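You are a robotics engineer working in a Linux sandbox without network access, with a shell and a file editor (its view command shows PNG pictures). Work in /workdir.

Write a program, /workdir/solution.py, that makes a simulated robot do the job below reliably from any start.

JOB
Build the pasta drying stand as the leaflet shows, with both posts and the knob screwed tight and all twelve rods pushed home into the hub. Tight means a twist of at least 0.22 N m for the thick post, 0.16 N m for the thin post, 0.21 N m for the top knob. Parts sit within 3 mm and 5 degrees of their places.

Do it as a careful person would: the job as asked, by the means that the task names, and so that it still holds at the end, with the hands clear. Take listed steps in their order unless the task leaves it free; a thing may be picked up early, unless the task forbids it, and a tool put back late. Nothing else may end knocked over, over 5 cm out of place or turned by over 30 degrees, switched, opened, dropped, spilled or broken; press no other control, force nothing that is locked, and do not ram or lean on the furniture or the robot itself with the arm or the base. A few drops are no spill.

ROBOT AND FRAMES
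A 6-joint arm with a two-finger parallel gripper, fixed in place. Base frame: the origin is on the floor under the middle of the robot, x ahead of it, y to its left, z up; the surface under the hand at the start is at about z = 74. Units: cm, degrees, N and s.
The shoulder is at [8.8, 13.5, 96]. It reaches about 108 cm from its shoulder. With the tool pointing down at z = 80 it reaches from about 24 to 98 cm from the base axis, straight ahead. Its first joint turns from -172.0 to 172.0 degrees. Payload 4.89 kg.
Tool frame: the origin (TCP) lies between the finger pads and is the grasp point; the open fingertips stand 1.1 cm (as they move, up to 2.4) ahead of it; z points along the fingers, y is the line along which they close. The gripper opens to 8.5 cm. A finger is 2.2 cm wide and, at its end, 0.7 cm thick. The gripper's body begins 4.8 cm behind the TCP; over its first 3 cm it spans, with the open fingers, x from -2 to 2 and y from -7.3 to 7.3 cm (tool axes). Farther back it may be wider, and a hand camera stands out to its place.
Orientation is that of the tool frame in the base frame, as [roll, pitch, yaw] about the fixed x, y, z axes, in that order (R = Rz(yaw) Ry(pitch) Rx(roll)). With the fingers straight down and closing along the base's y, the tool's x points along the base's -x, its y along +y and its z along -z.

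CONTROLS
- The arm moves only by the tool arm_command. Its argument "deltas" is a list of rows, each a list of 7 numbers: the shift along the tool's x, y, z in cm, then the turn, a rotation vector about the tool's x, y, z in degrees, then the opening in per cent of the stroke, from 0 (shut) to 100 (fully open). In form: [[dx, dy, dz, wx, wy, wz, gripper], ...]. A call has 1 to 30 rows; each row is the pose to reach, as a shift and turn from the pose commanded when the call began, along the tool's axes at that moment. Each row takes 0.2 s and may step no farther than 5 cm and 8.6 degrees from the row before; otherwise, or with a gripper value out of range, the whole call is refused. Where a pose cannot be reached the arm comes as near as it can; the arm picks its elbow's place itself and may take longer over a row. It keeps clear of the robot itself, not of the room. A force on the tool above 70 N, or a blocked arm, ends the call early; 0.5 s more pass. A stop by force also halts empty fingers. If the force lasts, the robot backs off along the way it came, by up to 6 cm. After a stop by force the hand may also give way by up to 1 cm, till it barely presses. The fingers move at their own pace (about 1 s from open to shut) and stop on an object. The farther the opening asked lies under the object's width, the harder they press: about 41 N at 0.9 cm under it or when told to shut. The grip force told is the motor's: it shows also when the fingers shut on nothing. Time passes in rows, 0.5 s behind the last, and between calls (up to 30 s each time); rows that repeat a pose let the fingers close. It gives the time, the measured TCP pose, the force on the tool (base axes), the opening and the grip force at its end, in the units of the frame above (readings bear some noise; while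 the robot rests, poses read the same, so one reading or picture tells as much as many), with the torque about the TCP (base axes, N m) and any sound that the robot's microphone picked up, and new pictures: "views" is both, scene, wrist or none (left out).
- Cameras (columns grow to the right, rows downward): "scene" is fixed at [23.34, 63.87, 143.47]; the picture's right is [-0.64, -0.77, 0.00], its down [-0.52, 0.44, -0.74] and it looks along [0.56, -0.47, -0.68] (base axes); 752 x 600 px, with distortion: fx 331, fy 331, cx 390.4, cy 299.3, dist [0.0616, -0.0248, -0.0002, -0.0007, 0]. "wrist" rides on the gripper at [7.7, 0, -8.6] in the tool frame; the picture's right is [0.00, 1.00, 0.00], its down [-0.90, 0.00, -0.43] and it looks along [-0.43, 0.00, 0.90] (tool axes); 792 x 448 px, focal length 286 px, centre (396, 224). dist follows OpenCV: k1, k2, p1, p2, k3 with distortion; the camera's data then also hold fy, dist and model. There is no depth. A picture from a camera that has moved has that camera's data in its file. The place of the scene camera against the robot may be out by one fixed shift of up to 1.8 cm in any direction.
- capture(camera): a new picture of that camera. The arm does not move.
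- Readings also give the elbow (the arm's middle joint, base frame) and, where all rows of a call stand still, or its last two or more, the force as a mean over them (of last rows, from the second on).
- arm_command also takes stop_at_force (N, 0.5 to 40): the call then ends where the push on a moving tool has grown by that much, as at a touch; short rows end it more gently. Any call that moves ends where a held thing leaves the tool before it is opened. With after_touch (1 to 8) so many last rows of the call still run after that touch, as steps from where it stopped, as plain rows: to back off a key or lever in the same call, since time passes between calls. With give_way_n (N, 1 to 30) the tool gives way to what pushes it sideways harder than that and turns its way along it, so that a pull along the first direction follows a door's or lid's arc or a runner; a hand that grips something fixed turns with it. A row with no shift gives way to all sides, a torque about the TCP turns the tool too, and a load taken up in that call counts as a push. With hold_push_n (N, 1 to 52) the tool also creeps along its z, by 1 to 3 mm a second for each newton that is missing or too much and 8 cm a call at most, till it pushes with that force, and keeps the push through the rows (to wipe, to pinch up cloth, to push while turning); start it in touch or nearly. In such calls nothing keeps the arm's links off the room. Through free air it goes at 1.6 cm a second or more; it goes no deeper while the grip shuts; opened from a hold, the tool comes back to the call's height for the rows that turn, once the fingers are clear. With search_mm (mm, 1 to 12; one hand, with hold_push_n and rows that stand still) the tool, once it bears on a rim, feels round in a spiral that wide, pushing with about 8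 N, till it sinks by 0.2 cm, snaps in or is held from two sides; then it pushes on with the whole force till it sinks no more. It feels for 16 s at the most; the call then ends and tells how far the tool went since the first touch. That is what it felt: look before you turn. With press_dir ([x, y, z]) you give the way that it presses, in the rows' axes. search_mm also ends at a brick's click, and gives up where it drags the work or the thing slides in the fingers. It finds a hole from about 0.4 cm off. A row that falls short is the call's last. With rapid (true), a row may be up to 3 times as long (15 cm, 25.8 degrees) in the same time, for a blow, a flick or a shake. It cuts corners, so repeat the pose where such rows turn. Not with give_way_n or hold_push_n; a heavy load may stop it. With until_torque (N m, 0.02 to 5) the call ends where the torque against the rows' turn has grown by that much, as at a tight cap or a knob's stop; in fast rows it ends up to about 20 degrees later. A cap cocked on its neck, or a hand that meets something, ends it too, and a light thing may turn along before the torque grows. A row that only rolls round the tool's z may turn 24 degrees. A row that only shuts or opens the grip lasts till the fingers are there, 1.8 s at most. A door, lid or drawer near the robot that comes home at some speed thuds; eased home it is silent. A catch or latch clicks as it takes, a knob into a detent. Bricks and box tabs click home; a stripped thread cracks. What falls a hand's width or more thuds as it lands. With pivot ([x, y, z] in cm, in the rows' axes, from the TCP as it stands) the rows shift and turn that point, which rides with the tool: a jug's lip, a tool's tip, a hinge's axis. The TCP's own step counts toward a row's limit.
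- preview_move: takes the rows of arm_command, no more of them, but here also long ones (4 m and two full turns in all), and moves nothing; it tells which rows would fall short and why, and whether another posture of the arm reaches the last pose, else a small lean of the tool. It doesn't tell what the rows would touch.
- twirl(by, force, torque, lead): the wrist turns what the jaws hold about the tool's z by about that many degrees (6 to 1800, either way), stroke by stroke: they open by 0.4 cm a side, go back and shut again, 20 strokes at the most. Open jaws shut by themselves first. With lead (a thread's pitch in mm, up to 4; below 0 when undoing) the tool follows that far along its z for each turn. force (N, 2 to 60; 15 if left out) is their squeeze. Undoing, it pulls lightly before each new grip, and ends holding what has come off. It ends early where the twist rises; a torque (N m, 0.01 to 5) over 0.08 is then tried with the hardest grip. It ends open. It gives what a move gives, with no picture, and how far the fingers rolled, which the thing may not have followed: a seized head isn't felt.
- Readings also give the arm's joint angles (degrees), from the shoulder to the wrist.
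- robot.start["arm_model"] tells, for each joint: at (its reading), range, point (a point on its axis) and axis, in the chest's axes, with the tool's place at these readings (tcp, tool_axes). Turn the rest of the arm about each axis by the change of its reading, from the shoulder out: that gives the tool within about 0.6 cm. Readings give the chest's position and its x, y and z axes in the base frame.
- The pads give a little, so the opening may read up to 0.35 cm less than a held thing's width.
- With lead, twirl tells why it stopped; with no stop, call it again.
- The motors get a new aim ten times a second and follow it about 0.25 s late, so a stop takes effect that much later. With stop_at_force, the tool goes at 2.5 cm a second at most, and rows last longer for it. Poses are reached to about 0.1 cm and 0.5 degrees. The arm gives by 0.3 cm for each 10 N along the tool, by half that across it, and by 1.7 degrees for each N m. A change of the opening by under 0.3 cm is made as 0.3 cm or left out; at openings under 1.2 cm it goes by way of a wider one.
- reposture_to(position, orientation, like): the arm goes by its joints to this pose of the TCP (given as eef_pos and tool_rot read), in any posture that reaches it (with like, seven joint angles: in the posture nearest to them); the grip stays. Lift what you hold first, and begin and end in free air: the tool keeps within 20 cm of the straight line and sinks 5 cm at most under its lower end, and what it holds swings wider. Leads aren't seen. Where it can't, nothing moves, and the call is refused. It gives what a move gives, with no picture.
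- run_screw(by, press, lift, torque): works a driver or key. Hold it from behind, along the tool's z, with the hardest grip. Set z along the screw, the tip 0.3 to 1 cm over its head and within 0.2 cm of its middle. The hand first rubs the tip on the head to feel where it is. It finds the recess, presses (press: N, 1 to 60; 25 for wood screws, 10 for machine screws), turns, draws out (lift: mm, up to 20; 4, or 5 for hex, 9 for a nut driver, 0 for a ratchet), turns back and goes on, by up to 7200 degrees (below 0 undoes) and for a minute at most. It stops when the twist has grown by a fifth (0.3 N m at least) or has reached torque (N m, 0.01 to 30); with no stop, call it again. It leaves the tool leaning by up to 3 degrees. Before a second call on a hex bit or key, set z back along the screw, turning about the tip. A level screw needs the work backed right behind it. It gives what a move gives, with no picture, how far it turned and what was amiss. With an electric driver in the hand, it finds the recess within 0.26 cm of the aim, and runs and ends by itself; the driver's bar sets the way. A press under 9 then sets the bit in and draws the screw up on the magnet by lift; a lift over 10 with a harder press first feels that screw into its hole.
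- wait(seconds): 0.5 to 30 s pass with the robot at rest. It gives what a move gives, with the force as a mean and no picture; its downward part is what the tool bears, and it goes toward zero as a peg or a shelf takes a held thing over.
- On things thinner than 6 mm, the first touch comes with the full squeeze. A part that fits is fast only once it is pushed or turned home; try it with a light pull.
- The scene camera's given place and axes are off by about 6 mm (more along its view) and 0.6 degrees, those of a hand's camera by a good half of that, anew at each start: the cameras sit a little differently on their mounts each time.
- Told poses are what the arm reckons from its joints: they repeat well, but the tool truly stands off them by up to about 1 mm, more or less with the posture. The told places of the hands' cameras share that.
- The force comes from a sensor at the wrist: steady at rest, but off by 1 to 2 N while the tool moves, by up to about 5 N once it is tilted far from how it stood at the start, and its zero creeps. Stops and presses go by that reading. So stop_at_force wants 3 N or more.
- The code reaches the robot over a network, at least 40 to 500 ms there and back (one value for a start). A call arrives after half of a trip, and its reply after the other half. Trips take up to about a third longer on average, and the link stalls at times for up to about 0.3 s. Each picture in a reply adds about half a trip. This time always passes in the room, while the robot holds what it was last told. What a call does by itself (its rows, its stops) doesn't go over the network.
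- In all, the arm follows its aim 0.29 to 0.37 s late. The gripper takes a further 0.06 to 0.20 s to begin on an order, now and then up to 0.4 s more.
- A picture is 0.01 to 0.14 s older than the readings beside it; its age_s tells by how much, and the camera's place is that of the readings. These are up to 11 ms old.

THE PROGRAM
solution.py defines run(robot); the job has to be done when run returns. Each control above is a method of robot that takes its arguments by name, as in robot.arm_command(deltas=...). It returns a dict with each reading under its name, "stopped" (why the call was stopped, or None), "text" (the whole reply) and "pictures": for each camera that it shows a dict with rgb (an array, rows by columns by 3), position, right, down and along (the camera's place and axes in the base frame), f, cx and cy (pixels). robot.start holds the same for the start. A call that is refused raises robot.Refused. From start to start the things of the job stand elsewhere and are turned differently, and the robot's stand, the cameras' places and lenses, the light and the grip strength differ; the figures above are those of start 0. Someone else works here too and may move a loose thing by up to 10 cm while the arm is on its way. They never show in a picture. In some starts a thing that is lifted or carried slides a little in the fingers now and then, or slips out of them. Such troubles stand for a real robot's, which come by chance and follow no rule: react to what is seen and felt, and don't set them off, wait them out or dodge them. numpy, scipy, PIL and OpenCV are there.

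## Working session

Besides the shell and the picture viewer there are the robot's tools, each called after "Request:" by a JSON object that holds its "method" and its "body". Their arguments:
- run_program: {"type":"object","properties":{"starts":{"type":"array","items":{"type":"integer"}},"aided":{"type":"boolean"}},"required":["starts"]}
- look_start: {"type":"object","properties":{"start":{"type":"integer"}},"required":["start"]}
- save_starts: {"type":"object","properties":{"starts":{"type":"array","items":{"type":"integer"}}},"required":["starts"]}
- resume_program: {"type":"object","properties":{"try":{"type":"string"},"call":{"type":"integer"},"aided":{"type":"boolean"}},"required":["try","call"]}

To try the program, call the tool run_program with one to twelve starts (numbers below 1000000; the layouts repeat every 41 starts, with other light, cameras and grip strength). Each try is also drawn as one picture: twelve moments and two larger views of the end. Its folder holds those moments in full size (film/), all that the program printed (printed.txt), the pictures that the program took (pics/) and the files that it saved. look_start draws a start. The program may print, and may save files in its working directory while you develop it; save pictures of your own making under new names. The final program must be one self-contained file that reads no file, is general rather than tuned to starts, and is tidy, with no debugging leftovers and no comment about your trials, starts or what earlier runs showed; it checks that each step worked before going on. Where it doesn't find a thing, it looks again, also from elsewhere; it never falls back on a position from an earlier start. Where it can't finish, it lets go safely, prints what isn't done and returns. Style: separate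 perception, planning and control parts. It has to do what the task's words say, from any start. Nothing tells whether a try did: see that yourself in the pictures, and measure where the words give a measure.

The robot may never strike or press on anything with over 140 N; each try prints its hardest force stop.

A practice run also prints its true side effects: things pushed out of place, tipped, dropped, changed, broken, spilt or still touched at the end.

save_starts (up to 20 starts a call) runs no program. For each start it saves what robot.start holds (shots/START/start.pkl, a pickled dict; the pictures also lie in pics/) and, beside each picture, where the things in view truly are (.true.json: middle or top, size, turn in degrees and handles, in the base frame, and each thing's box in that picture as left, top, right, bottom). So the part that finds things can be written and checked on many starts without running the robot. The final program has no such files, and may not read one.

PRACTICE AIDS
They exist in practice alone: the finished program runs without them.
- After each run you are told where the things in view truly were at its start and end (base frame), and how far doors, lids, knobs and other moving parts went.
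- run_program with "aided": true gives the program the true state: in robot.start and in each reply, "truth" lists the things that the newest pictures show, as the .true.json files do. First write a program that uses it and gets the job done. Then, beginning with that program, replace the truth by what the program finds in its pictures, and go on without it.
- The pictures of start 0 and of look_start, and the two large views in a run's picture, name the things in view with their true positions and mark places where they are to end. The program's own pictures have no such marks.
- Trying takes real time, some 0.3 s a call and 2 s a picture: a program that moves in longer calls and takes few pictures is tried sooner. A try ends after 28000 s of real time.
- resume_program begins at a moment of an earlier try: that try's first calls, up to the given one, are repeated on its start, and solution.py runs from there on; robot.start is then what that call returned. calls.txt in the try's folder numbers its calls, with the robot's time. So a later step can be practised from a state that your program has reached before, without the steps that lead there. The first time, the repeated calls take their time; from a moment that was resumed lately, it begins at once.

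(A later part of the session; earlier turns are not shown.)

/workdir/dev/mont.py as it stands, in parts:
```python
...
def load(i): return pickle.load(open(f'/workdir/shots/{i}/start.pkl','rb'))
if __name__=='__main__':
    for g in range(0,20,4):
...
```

View /workdir/dev/m0.png

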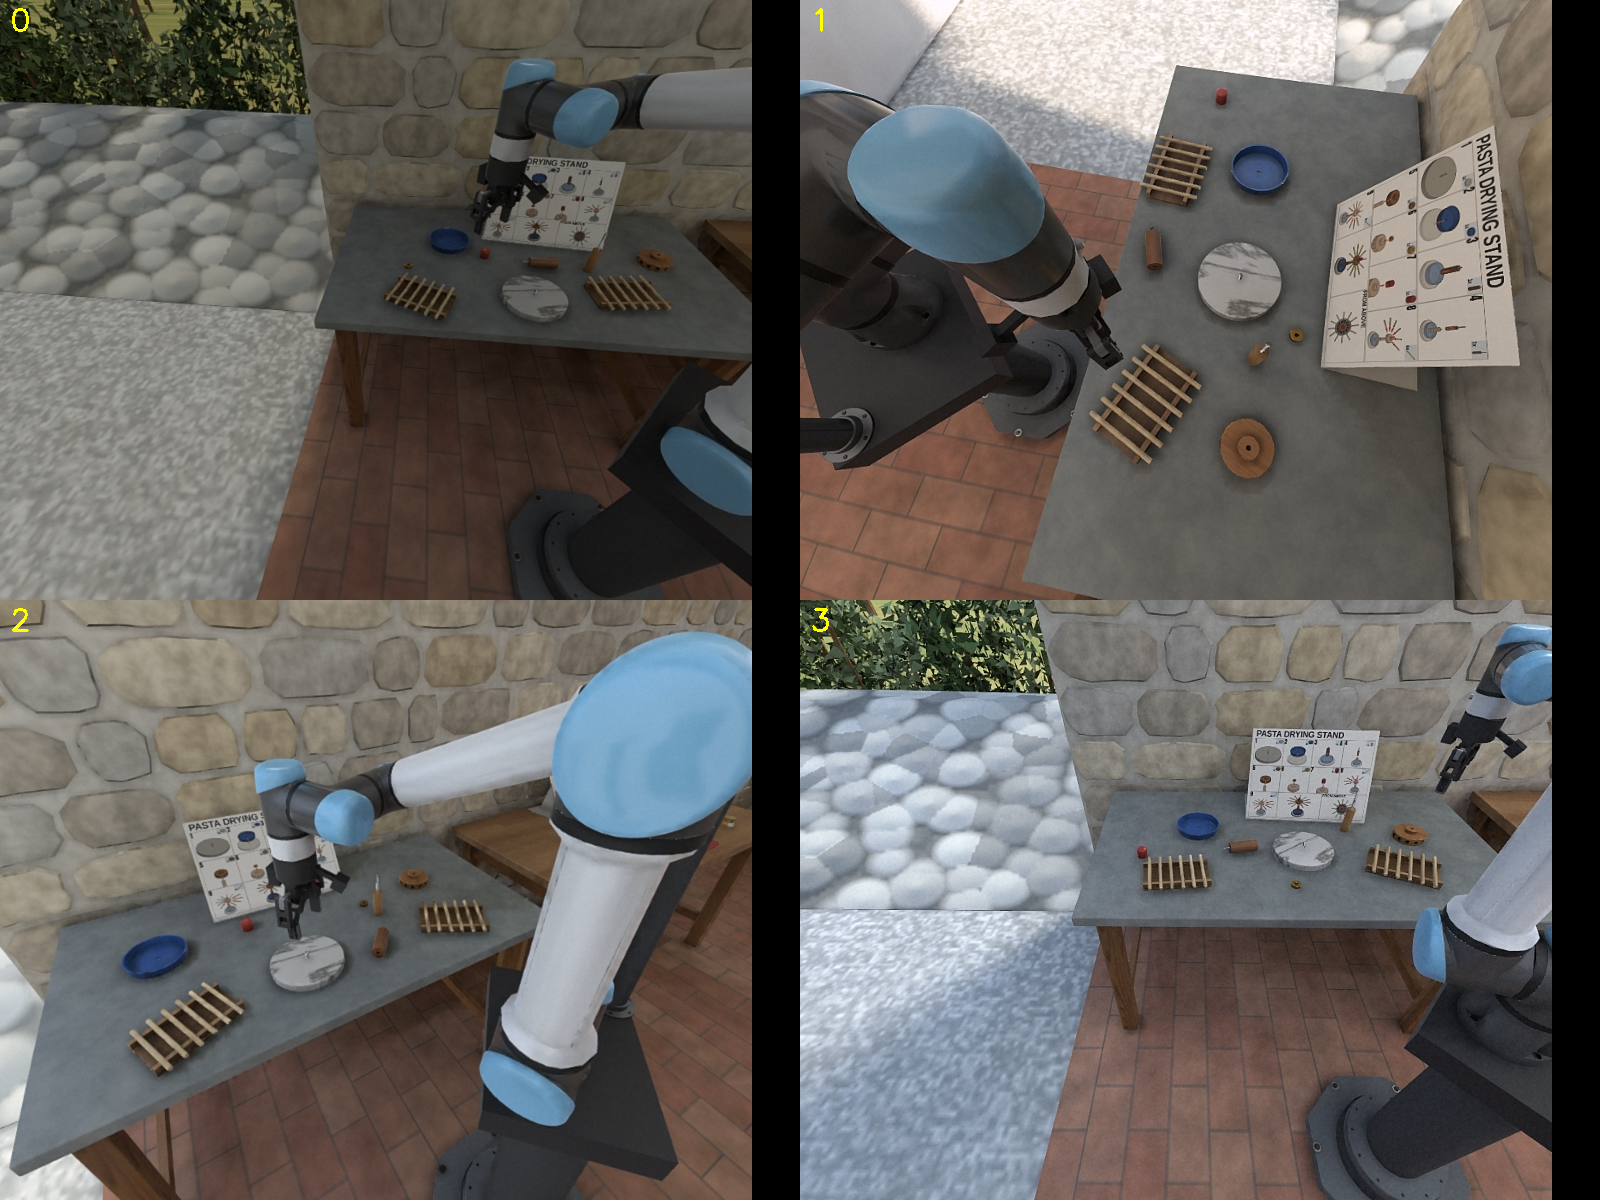

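View /workdir/dev/m4.png

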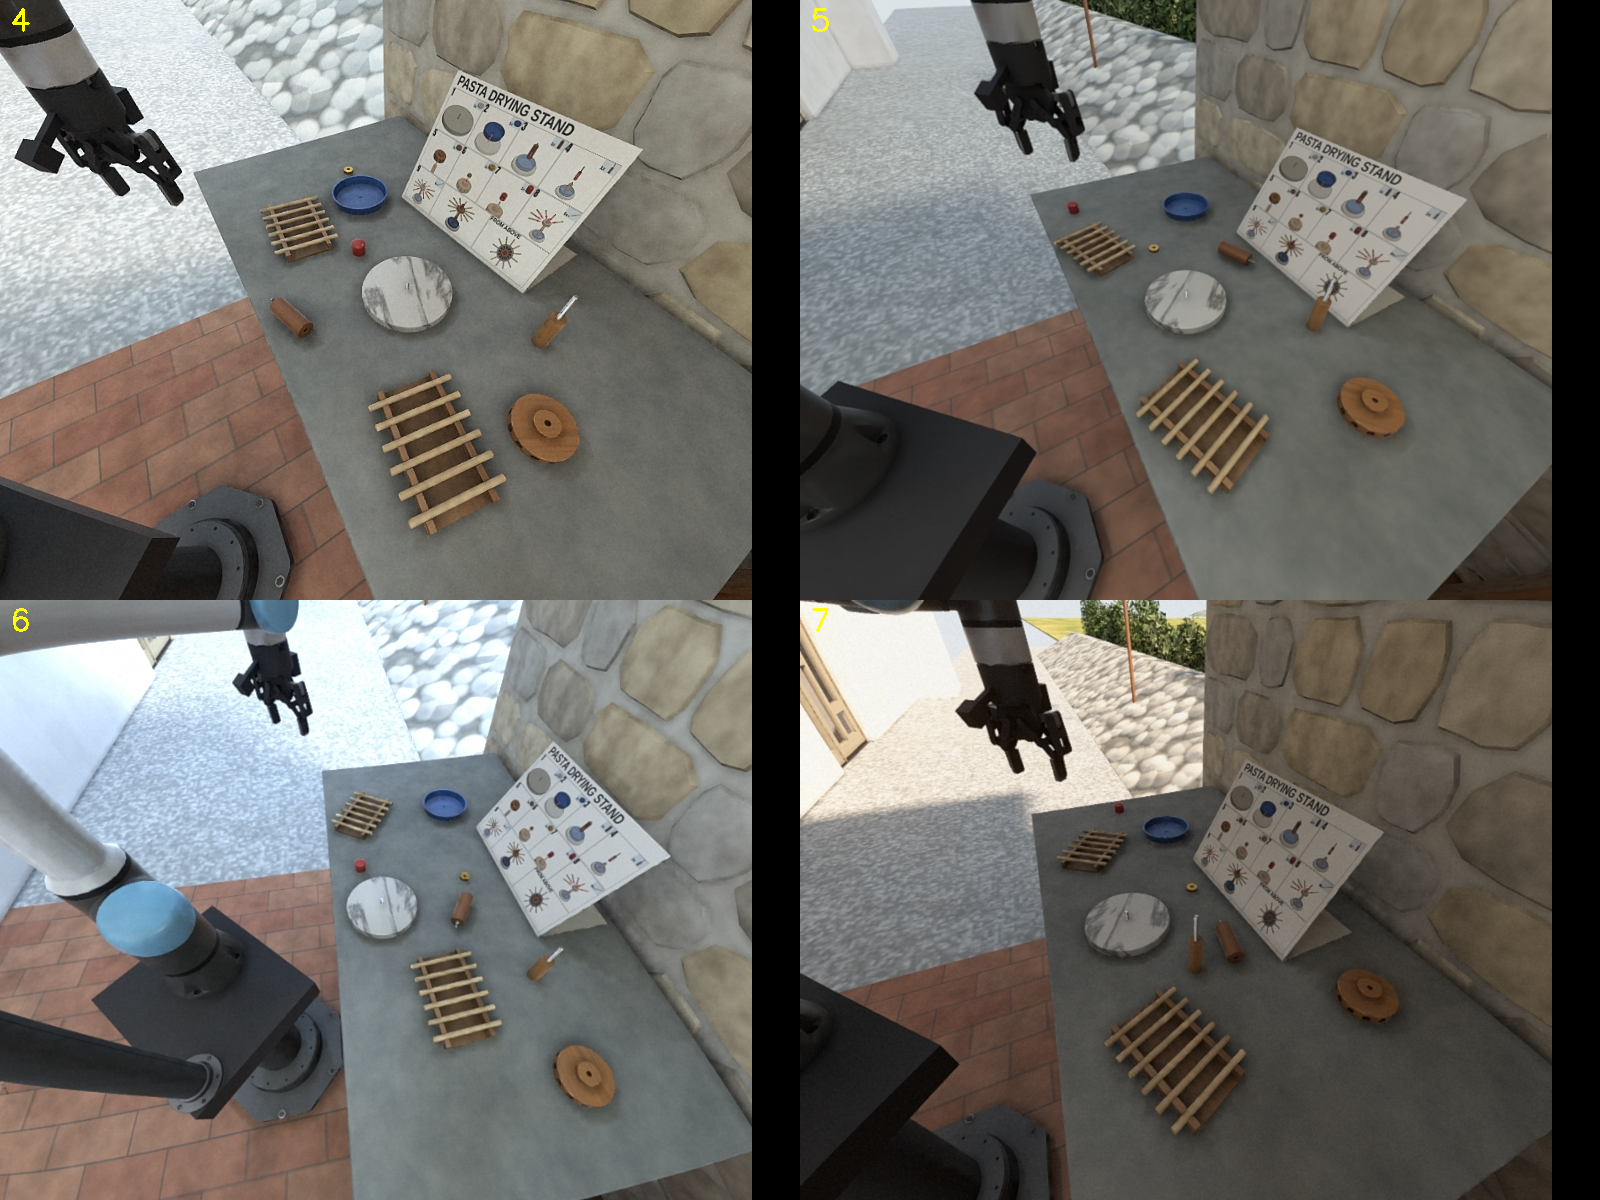

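View /workdir/dev/m8.png

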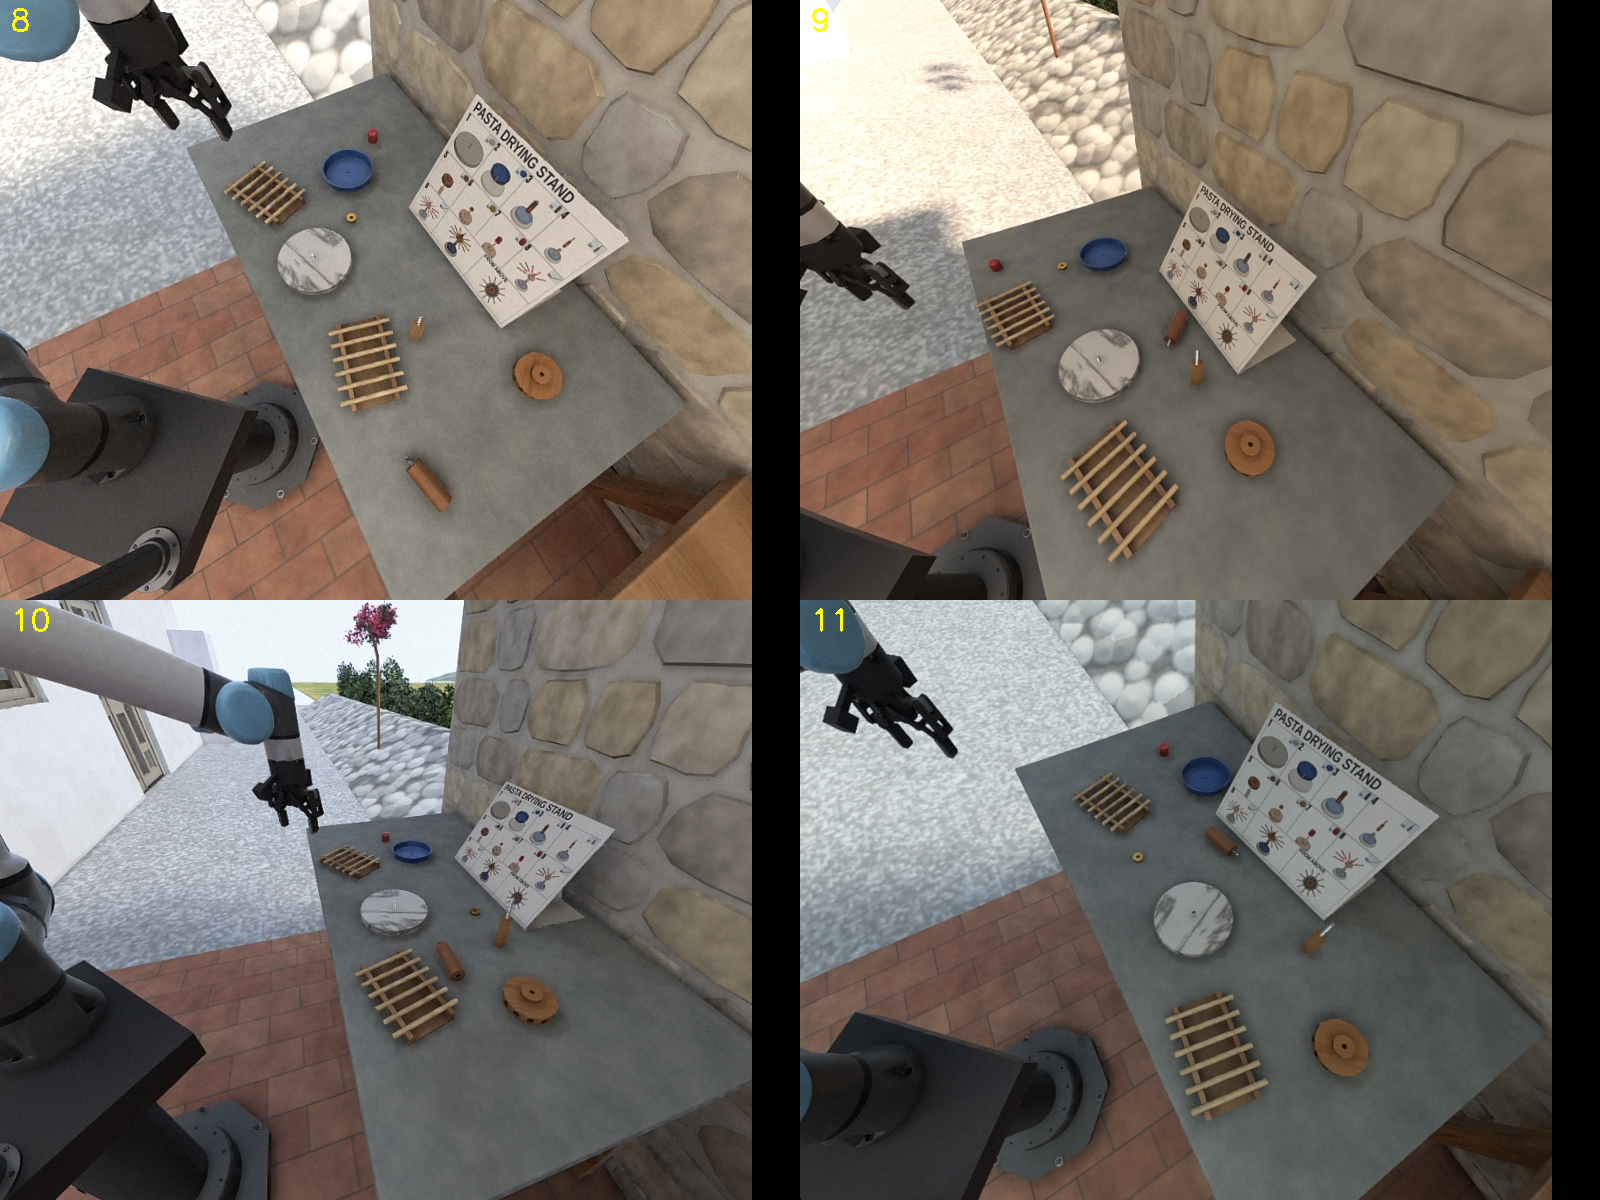

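```bash
cd /workdir; cat > dev/geo.py <<'E'
import numpy as np, cv2, pickle, json
from scipy.spatial.transform import Rotation as Rot
def load(i): return pickle.load(open(f'/workdir/shots/{i}/start.pkl','rb'))
def truth(i): return json.load(open(f'/workdir/shots/{i}/pics/000_scene.true.json'))['things']
def loadpic(path):
    p=json.load(open(path[:-4]+'.json')); p={k:(np.array(v) if isinstance(v,list) else v) for k,v in p.items()}
    p['rgb']=cv2.imread(path)[:,:,::-1].copy(); return p
def KD(p):
    K=np.array([[p['f'],0,p['cx']],[0,p.get('fy',p['f']),p['cy']],[0,0,1.]]); return K,np.array(p.get('dist',np.zeros(5)),float)
def ray(p,uv):
    K,D=KD(p); n=cv2.undistortPoints(np.array(uv,float).reshape(-1,1,2),K,D).reshape(-1,2)
    d=n[:,:1]*p['right']+n[:,1:]*p['down']+p['along']; return d
def onz(p,uv,z):
    d=ray(p,uv); return p['position']+d*((z-p['position'][2])/d[:,2:])
def proj(p,X):
    X=np.array(X,float).reshape(-1,3)-p['position']; c=np.stack([X@p['right'],X@p['down'],X@p['along']],1)
    K,D=KD(p); return cv2.projectPoints(c,np.zeros(3),np.zeros(3),K,D)[0].reshape(-1,2)
E
cd dev; python3 - <<'E'
from geo import *
p=load(4)['pictures']['scene']
print(onz(p,[(402,197),(525,292)],74))
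print('knob',onz(p,[(358,247)],75.5))
print('thick',onz(p,[(275,302),(308,331)],75.8))
print('thin',onz(p,[(540,343)],74))
print('table',onz(p,[(194,171),(400,117),(385,599)],74))
im=p['rgb'][60:300,390:650,::-1]; cv2.imwrite('a.png',cv2.resize(im,None,fx=5,fy=5,interpolation=cv2.INTER_CUBIC))
for t in truth(4): print(t)
E
```

```text
[[ 96.19889933 -35.33903917  74.        ]
 [ 69.87995633 -68.03448866  74.        ]]
knob [[ 73.15086813 -29.77951931  75.5       ]]
thick [[ 53.77843745 -18.29732674  75.8       ]
 [ 48.98773759 -27.35513787  75.8       ]]
thin [[ 57.9006194  -70.60025434  74.        ]]
table [[ 92.98004724  26.42806388  74.        ]
 [141.43000119 -24.65357013  74.        ]
 [ 17.03754997 -50.5503633   74.        ]]
{'name': 'marble foot', 'centre': [63.4, -42.9, 76.2], 'size': [19.0, 19.0, 4.4], 'yaw': -74.0, 'tilt': 0, 'foot_top_z': [74.0, 78.4], 'box': [362, 256, 453, 333]}
{'name': 'flour dish', 'centre': [92.9, -23.6, 75.2], 'size': [15.0, 15.0, 2.4], 'yaw': -135.0, 'tilt': 0, 'foot_top_z': [74.0, 76.4], 'box': [332, 175, 387, 215]}
{'name': 'rod hub', 'centre': [41.8, -69.3, 75.8], 'size': [9.8, 9.8, 3.6], 'yaw': -75.0, 'tilt': 0, 'foot_top_z': [74.0, 77.6], 'box': [506, 393, 580, 465]}
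{'name': 'brass collar', 'centre': [104.4, -16.4, 74.5], 'size': [2.8, 2.8, 1.0], 'yaw': -53.0, 'tilt': 0, 'foot_top_z': [74.0, 75.0], 'box': [343, 167, 353, 175]}
{'name': 'drying rod', 'centre': [83.5, -7.5, 76.1], 'size': [15.0, 1.0, 1.0], 'yaw': -52.0, 'tilt': 0, 'foot_top_z': [75.6, 76.6], 'box': [260, 195, 318, 214]}
{'name': 'drying rod', 'centre': [80.9, -9.5, 76.1], 'size': [15.0, 1.0, 1.0], 'yaw': -52.0, 'tilt': 0, 'foot_top_z': [75.6, 76.6], 'box': [262, 202, 322, 222]}
{'name': 'drying rod', 'centre': [78.4, -11.5, 76.1], 'size': [15.0, 1.0, 1.0], 'yaw': -52.0, 'tilt': 0, 'foot_top_z': [75.6, 76.6], 'box': [265, 209, 326, 230]}
{'name': 'drying rod', 'centre': [75.9, -13.4, 76.1], 'size': [15.0, 1.0, 1.0], 'yaw': -52.0, 'tilt': 0, 'foot_top_z': [75.6, 76.6], 'box': [268, 217, 330, 238]}
{'name': 'drying rod', 'centre': [73.4, -15.4, 76.1], 'size': [15.0, 1.0, 1.0], 'yaw': -52.0, 'tilt': 0, 'foot_top_z': [75.6, 76.6], 'box': [271, 225, 334, 247]}
{'name': 'drying rod', 'centre': [70.8, -17.4, 76.1], 'size': [15.0, 1.0, 1.0], 'yaw': -52.0, 'tilt': 0, 'foot_top_z': [75.6, 76.6], 'box': [274, 233, 338, 255]}
{'name': 'drying rod', 'centre': [41.9, -48.1, 76.1], 'size': [15.0, 1.0, 1.0], 'yaw': -55.0, 'tilt': 0, 'foot_top_z': [75.6, 76.6], 'box': [369, 374, 452, 412]}
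{'name': 'drying rod', 'centre': [39.3, -49.9, 76.1], 'size': [15.0, 1.0, 1.0], 'yaw': -55.0, 'tilt': 0, 'foot_top_z': [75.6, 76.6], 'box': [374, 391, 461, 432]}
{'name': 'drying rod', 'centre': [36.7, -51.8, 76.1], 'size': [15.0, 1.0, 1.0], 'yaw': -55.0, 'tilt': 0, 'foot_top_z': [75.6, 76.6], 'box': [382, 409, 471, 453]}
{'name': 'drying rod', 'centre': [34.1, -53.6, 76.1], 'size': [15.0, 1.0, 1.0], 'yaw': -55.0, 'tilt': 0, 'foot_top_z': [75.6, 76.6], 'box': [389, 428, 483, 476]}
{'name': 'drying rod', 'centre': [31.5, -55.5, 76.1], 'size': [15.0, 1.0, 1.0], 'yaw': -55.0, 'tilt': 0, 'foot_top_z': [75.6, 76.6], 'box': [399, 450, 494, 502]}
{'name': 'drying rod', 'centre': [28.9, -57.3, 76.1], 'size': [15.0, 1.0, 1.0], 'yaw': -55.0, 'tilt': 0, 'foot_top_z': [75.6, 76.6], 'box': [407, 472, 507, 530]}
```

View /workdir/dev/a.png

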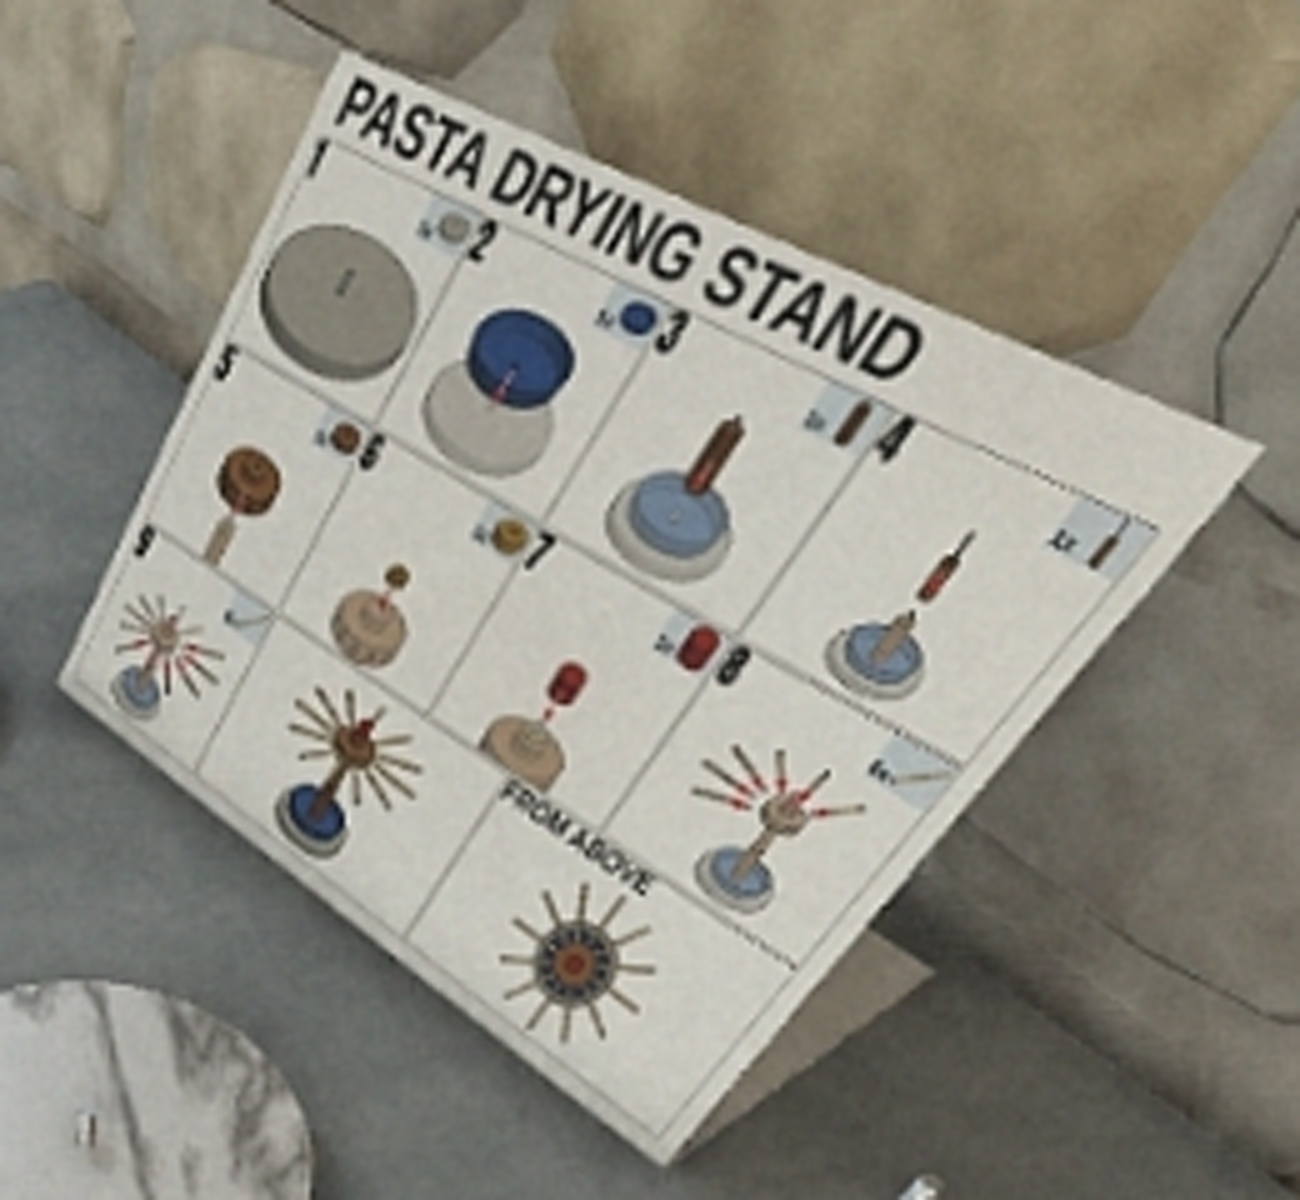

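```bash
cd /workdir; cat > dev/base.py <<'E'
import numpy as np, cv2, pickle
from scipy.spatial.transform import Rotation as Rot
def unit(v):
    v=np.asarray(v,float); return v/np.linalg.norm(v)
def rpy(a): return Rot.from_euler('xyz',a,degrees=True).as_matrix()
def rv(v): return Rot.from_rotvec(np.asarray(v,float),degrees=True).as_matrix()
def rvec(R): return Rot.from_matrix(R).as_rotvec(degrees=True)
def down(yaw,tilt=0):
    # fingers down, camera on the side opposite to heading yaw; tilt leans the fingers toward heading
    return rv([0,0,yaw])@rv([0,-tilt,0])@np.diag([-1.,1,-1])
CAM=np.array([7.7,0,-8.6])
class Arm:
    def __init__(s,robot):
        s.r=robot; s.last=robot.start; s.sync(); s.g=100.
    def meas(s): return np.array(s.last['eef_pos']),rpy(s.last['tool_rot'])
    def sync(s): s.p,s.R=s.meas()
    def go(s,p,R=None,g=None,step=4.,turn=8.,views='none',hold=0,**kw):
        p=np.array(p,float); R=s.R if R is None else R
        if g is not None: s.g=g
        n=int(max(1,np.ceil(np.linalg.norm(p-s.p)/step),np.ceil(np.linalg.norm(rvec(s.R.T@R))/turn)))
        w=rvec(s.R.T@R); P=[(s.p+(p-s.p)*i/n,s.R@rv(w*i/n)) for i in range(1,n+1)]+[(p,R)]*hold
        for k in range(0,len(P),20):
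            c=P[k:k+20]
            rows=[[*map(float,s.R.T@(a-s.p)),*map(float,rvec(s.R.T@b)),float(s.g)] for a,b in c]
            s.last=s.r.arm_command(deltas=rows,views=views if k+20>=len(P) else 'none',**kw)
            if s.last['stopped']:
                print('STOP',s.last['text']); s.sync(); return s.last
            s.p,s.R=c[-1]
        mp,mR=s.meas()
        print('err',np.round(mp-s.p,2),np.round(rvec(s.R.T@mR),2),s.last['joint angles'],s.last['force'],s.last['clock'])
        if np.linalg.norm(mp-s.p)>0.5: print(s.last['text'])
        return s.last
    def look(s,target,dist,yaw,tilt):
        R=down(yaw,tilt); a=R@np.array([-0.4323,0,0.9018])
        c=np.array(target)-a*dist
        s.go(c-R@CAM,R,hold=2)
        return s.r.capture(camera='wrist')
E
cat dev/base.py > solution.py; cat >> solution.py <<'E'
def run(robot):
    a=Arm(robot)
    a.go([60,-30,104],down(-39))
    c=np.array([83.0,-51.7,74]); n=np.array([0.779,-0.627,0]); t=np.array([0.627,0.779,0])
    mid=c+n*6+[0,0,14]
    r=a.look(mid,32,-39,30); print(r['text'], r.keys())
    for dz,dt in [(6,10),(6,-10),(-4,-10),(-4,10)]:
        a.look(mid+n*dz*0.45+t*dt+[0,0,dz],22,-39,35)
    a.go([60,-30,100],down(-39))
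    a.look([63.4,-42.9,76.5],22,-39,0)
    a.look([63.4,-42.9,77],20,-39,30)
    a.go([60,-30,100],down(-39))
    a.look([92.9,-23.6,75],22,-15,10)
    a.look([73.1,-29.8,75],19,-15,10)
    a.look([51.4,-22.8,75.8],20,-28,0)
    a.go([50,-50,104],down(-39))
    a.look([57.9,-70.6,81],24,-54,35)
    a.go([42,-60,104],down(-60))
    a.look([41.8,-69.3,76],20,-64,0)
    a.look([41.8,-69.3,76],20,-64,35)
    a.go([42,-60,104],down(-60))
    a.look([35.4,-52.7,76],22,-55,0)
    a.go([60,-30,104],down(-39))
    a.look([104.4,-16.4,74.5],22,-10,25)
E
```

```text
(no output)
```

Request:
{"method": "run_program", "body": {"starts": [4]}}

```text
start 4: the program ran to its end; ended at 56 s after 37 calls; force stops 0; side effects: none; picture: runs/004_start4/film.png
truly, at the start (base frame, cm): marble foot middle [63.4, -42.9, 76.2], turned -74.0 degrees; flour dish middle [92.9, -23.6, 75.2], turned -135.0 degrees; rod hub middle [41.8, -69.3, 75.8], turned -75.0 degrees; brass collar middle [104.4, -16.4, 74.5], turned -53.0 degrees; drying rod middle [83.5, -7.5, 76.1], turned -52.0 degrees; drying rod middle [80.9, -9.5, 76.1], turned -52.0 degrees; drying rod middle [78.4, -11.5, 76.1], turned -52.0 degrees; drying rod middle [75.9, -13.4, 76.1], turned -52.0 degrees; drying rod middle [73.4, -15.4, 76.1], turned -52.0 degrees; drying rod middle [70.8, -17.4, 76.1], turned -52.0 degrees; drying rod middle [41.9, -48.1, 76.1], turned -55.0 degrees; drying rod middle [39.3, -49.9, 76.1], turned -55.0 degrees; drying rod middle [36.7, -51.8, 76.1], turned -55.0 degrees; drying rod middle [34.1, -53.6, 76.1], turned -55.0 degrees; drying rod middle [31.5, -55.5, 76.1], turned -55.0 degrees; drying rod middle [28.9, -57.3, 76.1], turned -55.0 degrees
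truly, at the end (base frame, cm): marble foot middle [63.4, -42.9, 76.2], turned -74.0 degrees; flour dish middle [92.9, -23.6, 75.2], turned -135.0 degrees; rod hub middle [41.8, -69.3, 75.8], turned -75.0 degrees; brass collar middle [104.4, -16.4, 74.5], turned -53.0 degrees; drying rod middle [83.5, -7.5, 76.1], turned -52.0 degrees; drying rod middle [80.9, -9.5, 76.1], turned -52.0 degrees; drying rod middle [78.4, -11.5, 76.1], turned -52.0 degrees; drying rod middle [75.9, -13.4, 76.1], turned -52.0 degrees; drying rod middle [73.4, -15.4, 76.1], turned -52.0 degrees; drying rod middle [70.8, -17.4, 76.1], turned -52.0 degrees; drying rod middle [41.9, -48.1, 76.1], turned -55.0 degrees; drying rod middle [39.3, -49.9, 76.1], turned -55.0 degrees; drying rod middle [36.7, -51.8, 76.1], turned -55.0 degrees; drying rod middle [34.1, -53.6, 76.1], turned -55.0 degrees; drying rod middle [31.5, -55.5, 76.1], turned -55.0 degrees; drying rod middle [28.9, -57.3, 76.1], turned -55.0 degrees
err [-0.02 -0.04  0.07] [-0.2  0.2  0. ] [-41.7, 16.5, 0.0, 85.9, 102.2, 89.8, -2.7] [0.0, 0.4, -0.2] 2.1
err [-0.01 -0.01  0.04] [ 0.   -0.    0.17] [-43.1, 34.7, 0.0, 73.8, 138.4, 88.0, -3.4] [0.8, 0.4, -0.1] 4.5
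taken dict_keys(['stopped', 'text', 'taken', 'pictures'])
err [0.02 0.03 0.06] [ 0.04 -0.   -0.08] [-35.4, 51.6, 0.0, 47.4, 133.9, 92.1, 2.8] [1.2, 0.4, -0.4] 6.7
err [-0.02 -0.01  0.07] [ 0.04 -0.   -0.08] [-49.9, 48.0, 0.0, 53.9, 136.4, 83.8, -9.1] [1.1, 0.6, -0.5] 9.1
err [ 0.03 -0.01  0.05] [ 0.04 -0.   -0.08] [-50.6, 46.7, 0.0, 71.9, 153.1, 83.4, -9.6] [1.3, 0.3, 0.0] 11.0
err [0.01 0.02 0.02] [ 0.04 -0.   -0.08] [-35.2, 49.6, 0.0, 66.5, 151.1, 92.2, 3.0] [1.2, 0.3, 0.1] 13.4
err [-0.01  0.02  0.01] [-0.2 -0.4 -0. ] [-41.7, 17.7, 0.0, 90.7, 108.7, 89.8, -2.7] [0.3, 0.6, 0.1] 15.9
err [0.01 0.   0.07] [-0.1 -0.1 -0. ] [-47.8, 34.7, 0.0, 84.2, 119.0, 89.9, -8.9] [0.1, 0.1, 0.1] 18.1
err [-0.02 -0.    0.05] [-0.1 -0.  -0. ] [-50.5, 29.8, 0.0, 115.2, 174.5, 84.1, -10.0] [1.4, 0.1, -0.1] 20.3
err [ 0.02 -0.09 -0.02] [-0.2 -0.1 -0. ] [-41.7, 17.9, 0.0, 90.3, 108.3, 89.8, -2.7] [0.4, 0.3, -0.7] 23.2
err [ 0.08 -0.01 -0.07] [ 0.1 -0.1  0. ] [-24.6, 53.8, 0.0, 55.9, 119.8, 88.5, -9.4] [0.7, 0.1, 0.0] 26.2
err [ 0.1  -0.05  0.  ] [ 0.1 -0.1  0. ] [-36.2, 36.9, 0.0, 91.7, 138.1, 86.5, -20.9] [1.3, 0.8, -0.1] 28.5
err [ 0.07 -0.07 -0.04] [ 0.1  0.1 -0.1] [-42.2, 14.3, 0.0, 120.8, 135.1, 90.2, -14.3] [0.0, 0.2, 0.0] 31.1
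err [0.05 0.   0.  ] [-0.2  0.  -0.1] [-60.3, 23.1, 0.0, 77.0, 100.0, 89.9, -21.4] [0.4, 0.1, -0.6] 34.8
err [0.02 0.01 0.05] [ 0.14  0.1  -0.08] [-65.6, 36.1, 0.0, 95.3, 165.7, 83.5, -9.6] [0.8, 0.8, 0.1] 37.0
err [0.09 0.04 0.05] [-0.  -0.1 -0.1] [-70.0, 27.8, 0.0, 70.0, 97.9, 89.9, -10.1] [0.2, -0.3, -0.4] 39.2
err [0.04 0.02 0.07] [0. 0. 0.] [-72.6, 45.2, 0.0, 69.2, 114.4, 90.0, -8.7] [-0.1, 0.1, -0.4] 41.6
err [0.06 0.01 0.09] [-0.16  0.1  -0.08] [-75.6, 37.5, 0.0, 107.8, 179.7, 83.3, -9.6] [0.8, 0.2, 0.4] 43.9
err [0.04 0.08 0.11] [ 0.2 -0.   0. ] [-70.0, 27.8, 0.0, 70.0, 97.8, 90.2, -10.0] [0.0, -0.2, -0.4] 46.3
err [0.05 0.07 0.03] [ 0.  -0.3 -0. ] [-74.2, 21.9, 0.0, 105.9, 128.0, 89.9, -19.3] [0.2, 0.3, -0.3] 48.7
err [0.06 0.03 0.02] [0.2 0.  0.2] [-41.4, 16.5, 0.0, 86.1, 102.6, 90.2, -2.3] [-0.3, -0.5, 0.4] 51.8
err [0.05 0.07 0.01] [-0.1  0.  -0. ] [-18.6, 60.4, 0.0, 52.6, 137.7, 86.3, -7.8] [0.9, 0.4, -0.5] 55.4
```

```bash
cd /workdir; ls runs/004_start4 runs/004_start4/pics; head -20 runs/004_start4/calls.txt; cat > dev/tile.py <<'E'
import sys,cv2,numpy as np
def tile(ims,cols,out,labels=None):
    h=max(i.shape[0] for i in ims); w=max(i.shape[1] for i in ims); rows=-(-len(ims)//cols)
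    c=np.zeros((h*rows,w*cols,3),np.uint8)
    for k,i in enumerate(ims):
        y,x=k//cols*h,k%cols*w; c[y:y+i.shape[0],x:x+i.shape[1]]=i
        if labels: cv2.putText(c,str(labels[k]),(x+4,y+14),0,0.45,(0,255,255),1)
    cv2.imwrite(out,c)
if __name__=='__main__':
    # out cols scale crop(x0,y0,x1,y1|-) files
    out,cols,s,crop=sys.argv[1],int(sys.argv[2]),float(sys.argv[3]),sys.argv[4]; ims=[]
    for f in sys.argv[5:]:
        i=cv2.imread(f)
        if crop!='-':
            x0,y0,x1,y1=map(int,crop.split(',')); i=i[y0:y1,x0:x1]
        ims.append(cv2.resize(i,None,fx=s,fy=s,interpolation=cv2.INTER_CUBIC if s>1 else cv2.INTER_AREA))
    tile(ims,cols,out,[f.split('/')[-1][:-4] for f in sys.argv[5:]])
E
F=(runs/004_start4/pics/*wrist.png); python3 dev/tile.py dev/a.png 2 1.6 150,0,650,400 ${F[@]:2:4}; python3 dev/tile.py dev/b.png 3 1.5 220,70,570,370 ${F[@]:6:9}
```

```text
runs/004_start4:
calls.txt
film
film.png
pics
printed.txt
solution.py

runs/004_start4/pics:
000_scene.json
000_scene.png
000_wrist.json
000_wrist.png
003_wrist.json
003_wrist.png
006_wrist.json
006_wrist.png
008_wrist.json
008_wrist.png
010_wrist.json
010_wrist.png
013_wrist.json
013_wrist.png
016_wrist.json
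016_wrist.png
019_wrist.json
019_wrist.png
023_wrist.json
023_wrist.png
025_wrist.json
025_wrist.png
027_wrist.json
027_wrist.png
032_wrist.json
032_wrist.png
035_wrist.json
035_wrist.png
038_wrist.json
038_wrist.png
041_wrist.json
041_wrist.png
045_wrist.json
045_wrist.png
1 2.1 s arm_command
2 4.5 s arm_command
3 4.7 s capture
4 6.7 s arm_command
5 6.8 s capture
6 9.1 s arm_command
7 9.2 s capture
8 11.0 s arm_command
9 11.1 s capture
10 13.4 s arm_command
11 13.5 s capture
12 15.9 s arm_command
13 18.1 s arm_command
14 18.2 s capture
15 20.3 s arm_command
16 20.4 s capture
17 23.2 s arm_command
18 26.2 s arm_command
19 26.3 s capture
20 28.5 s arm_command
```

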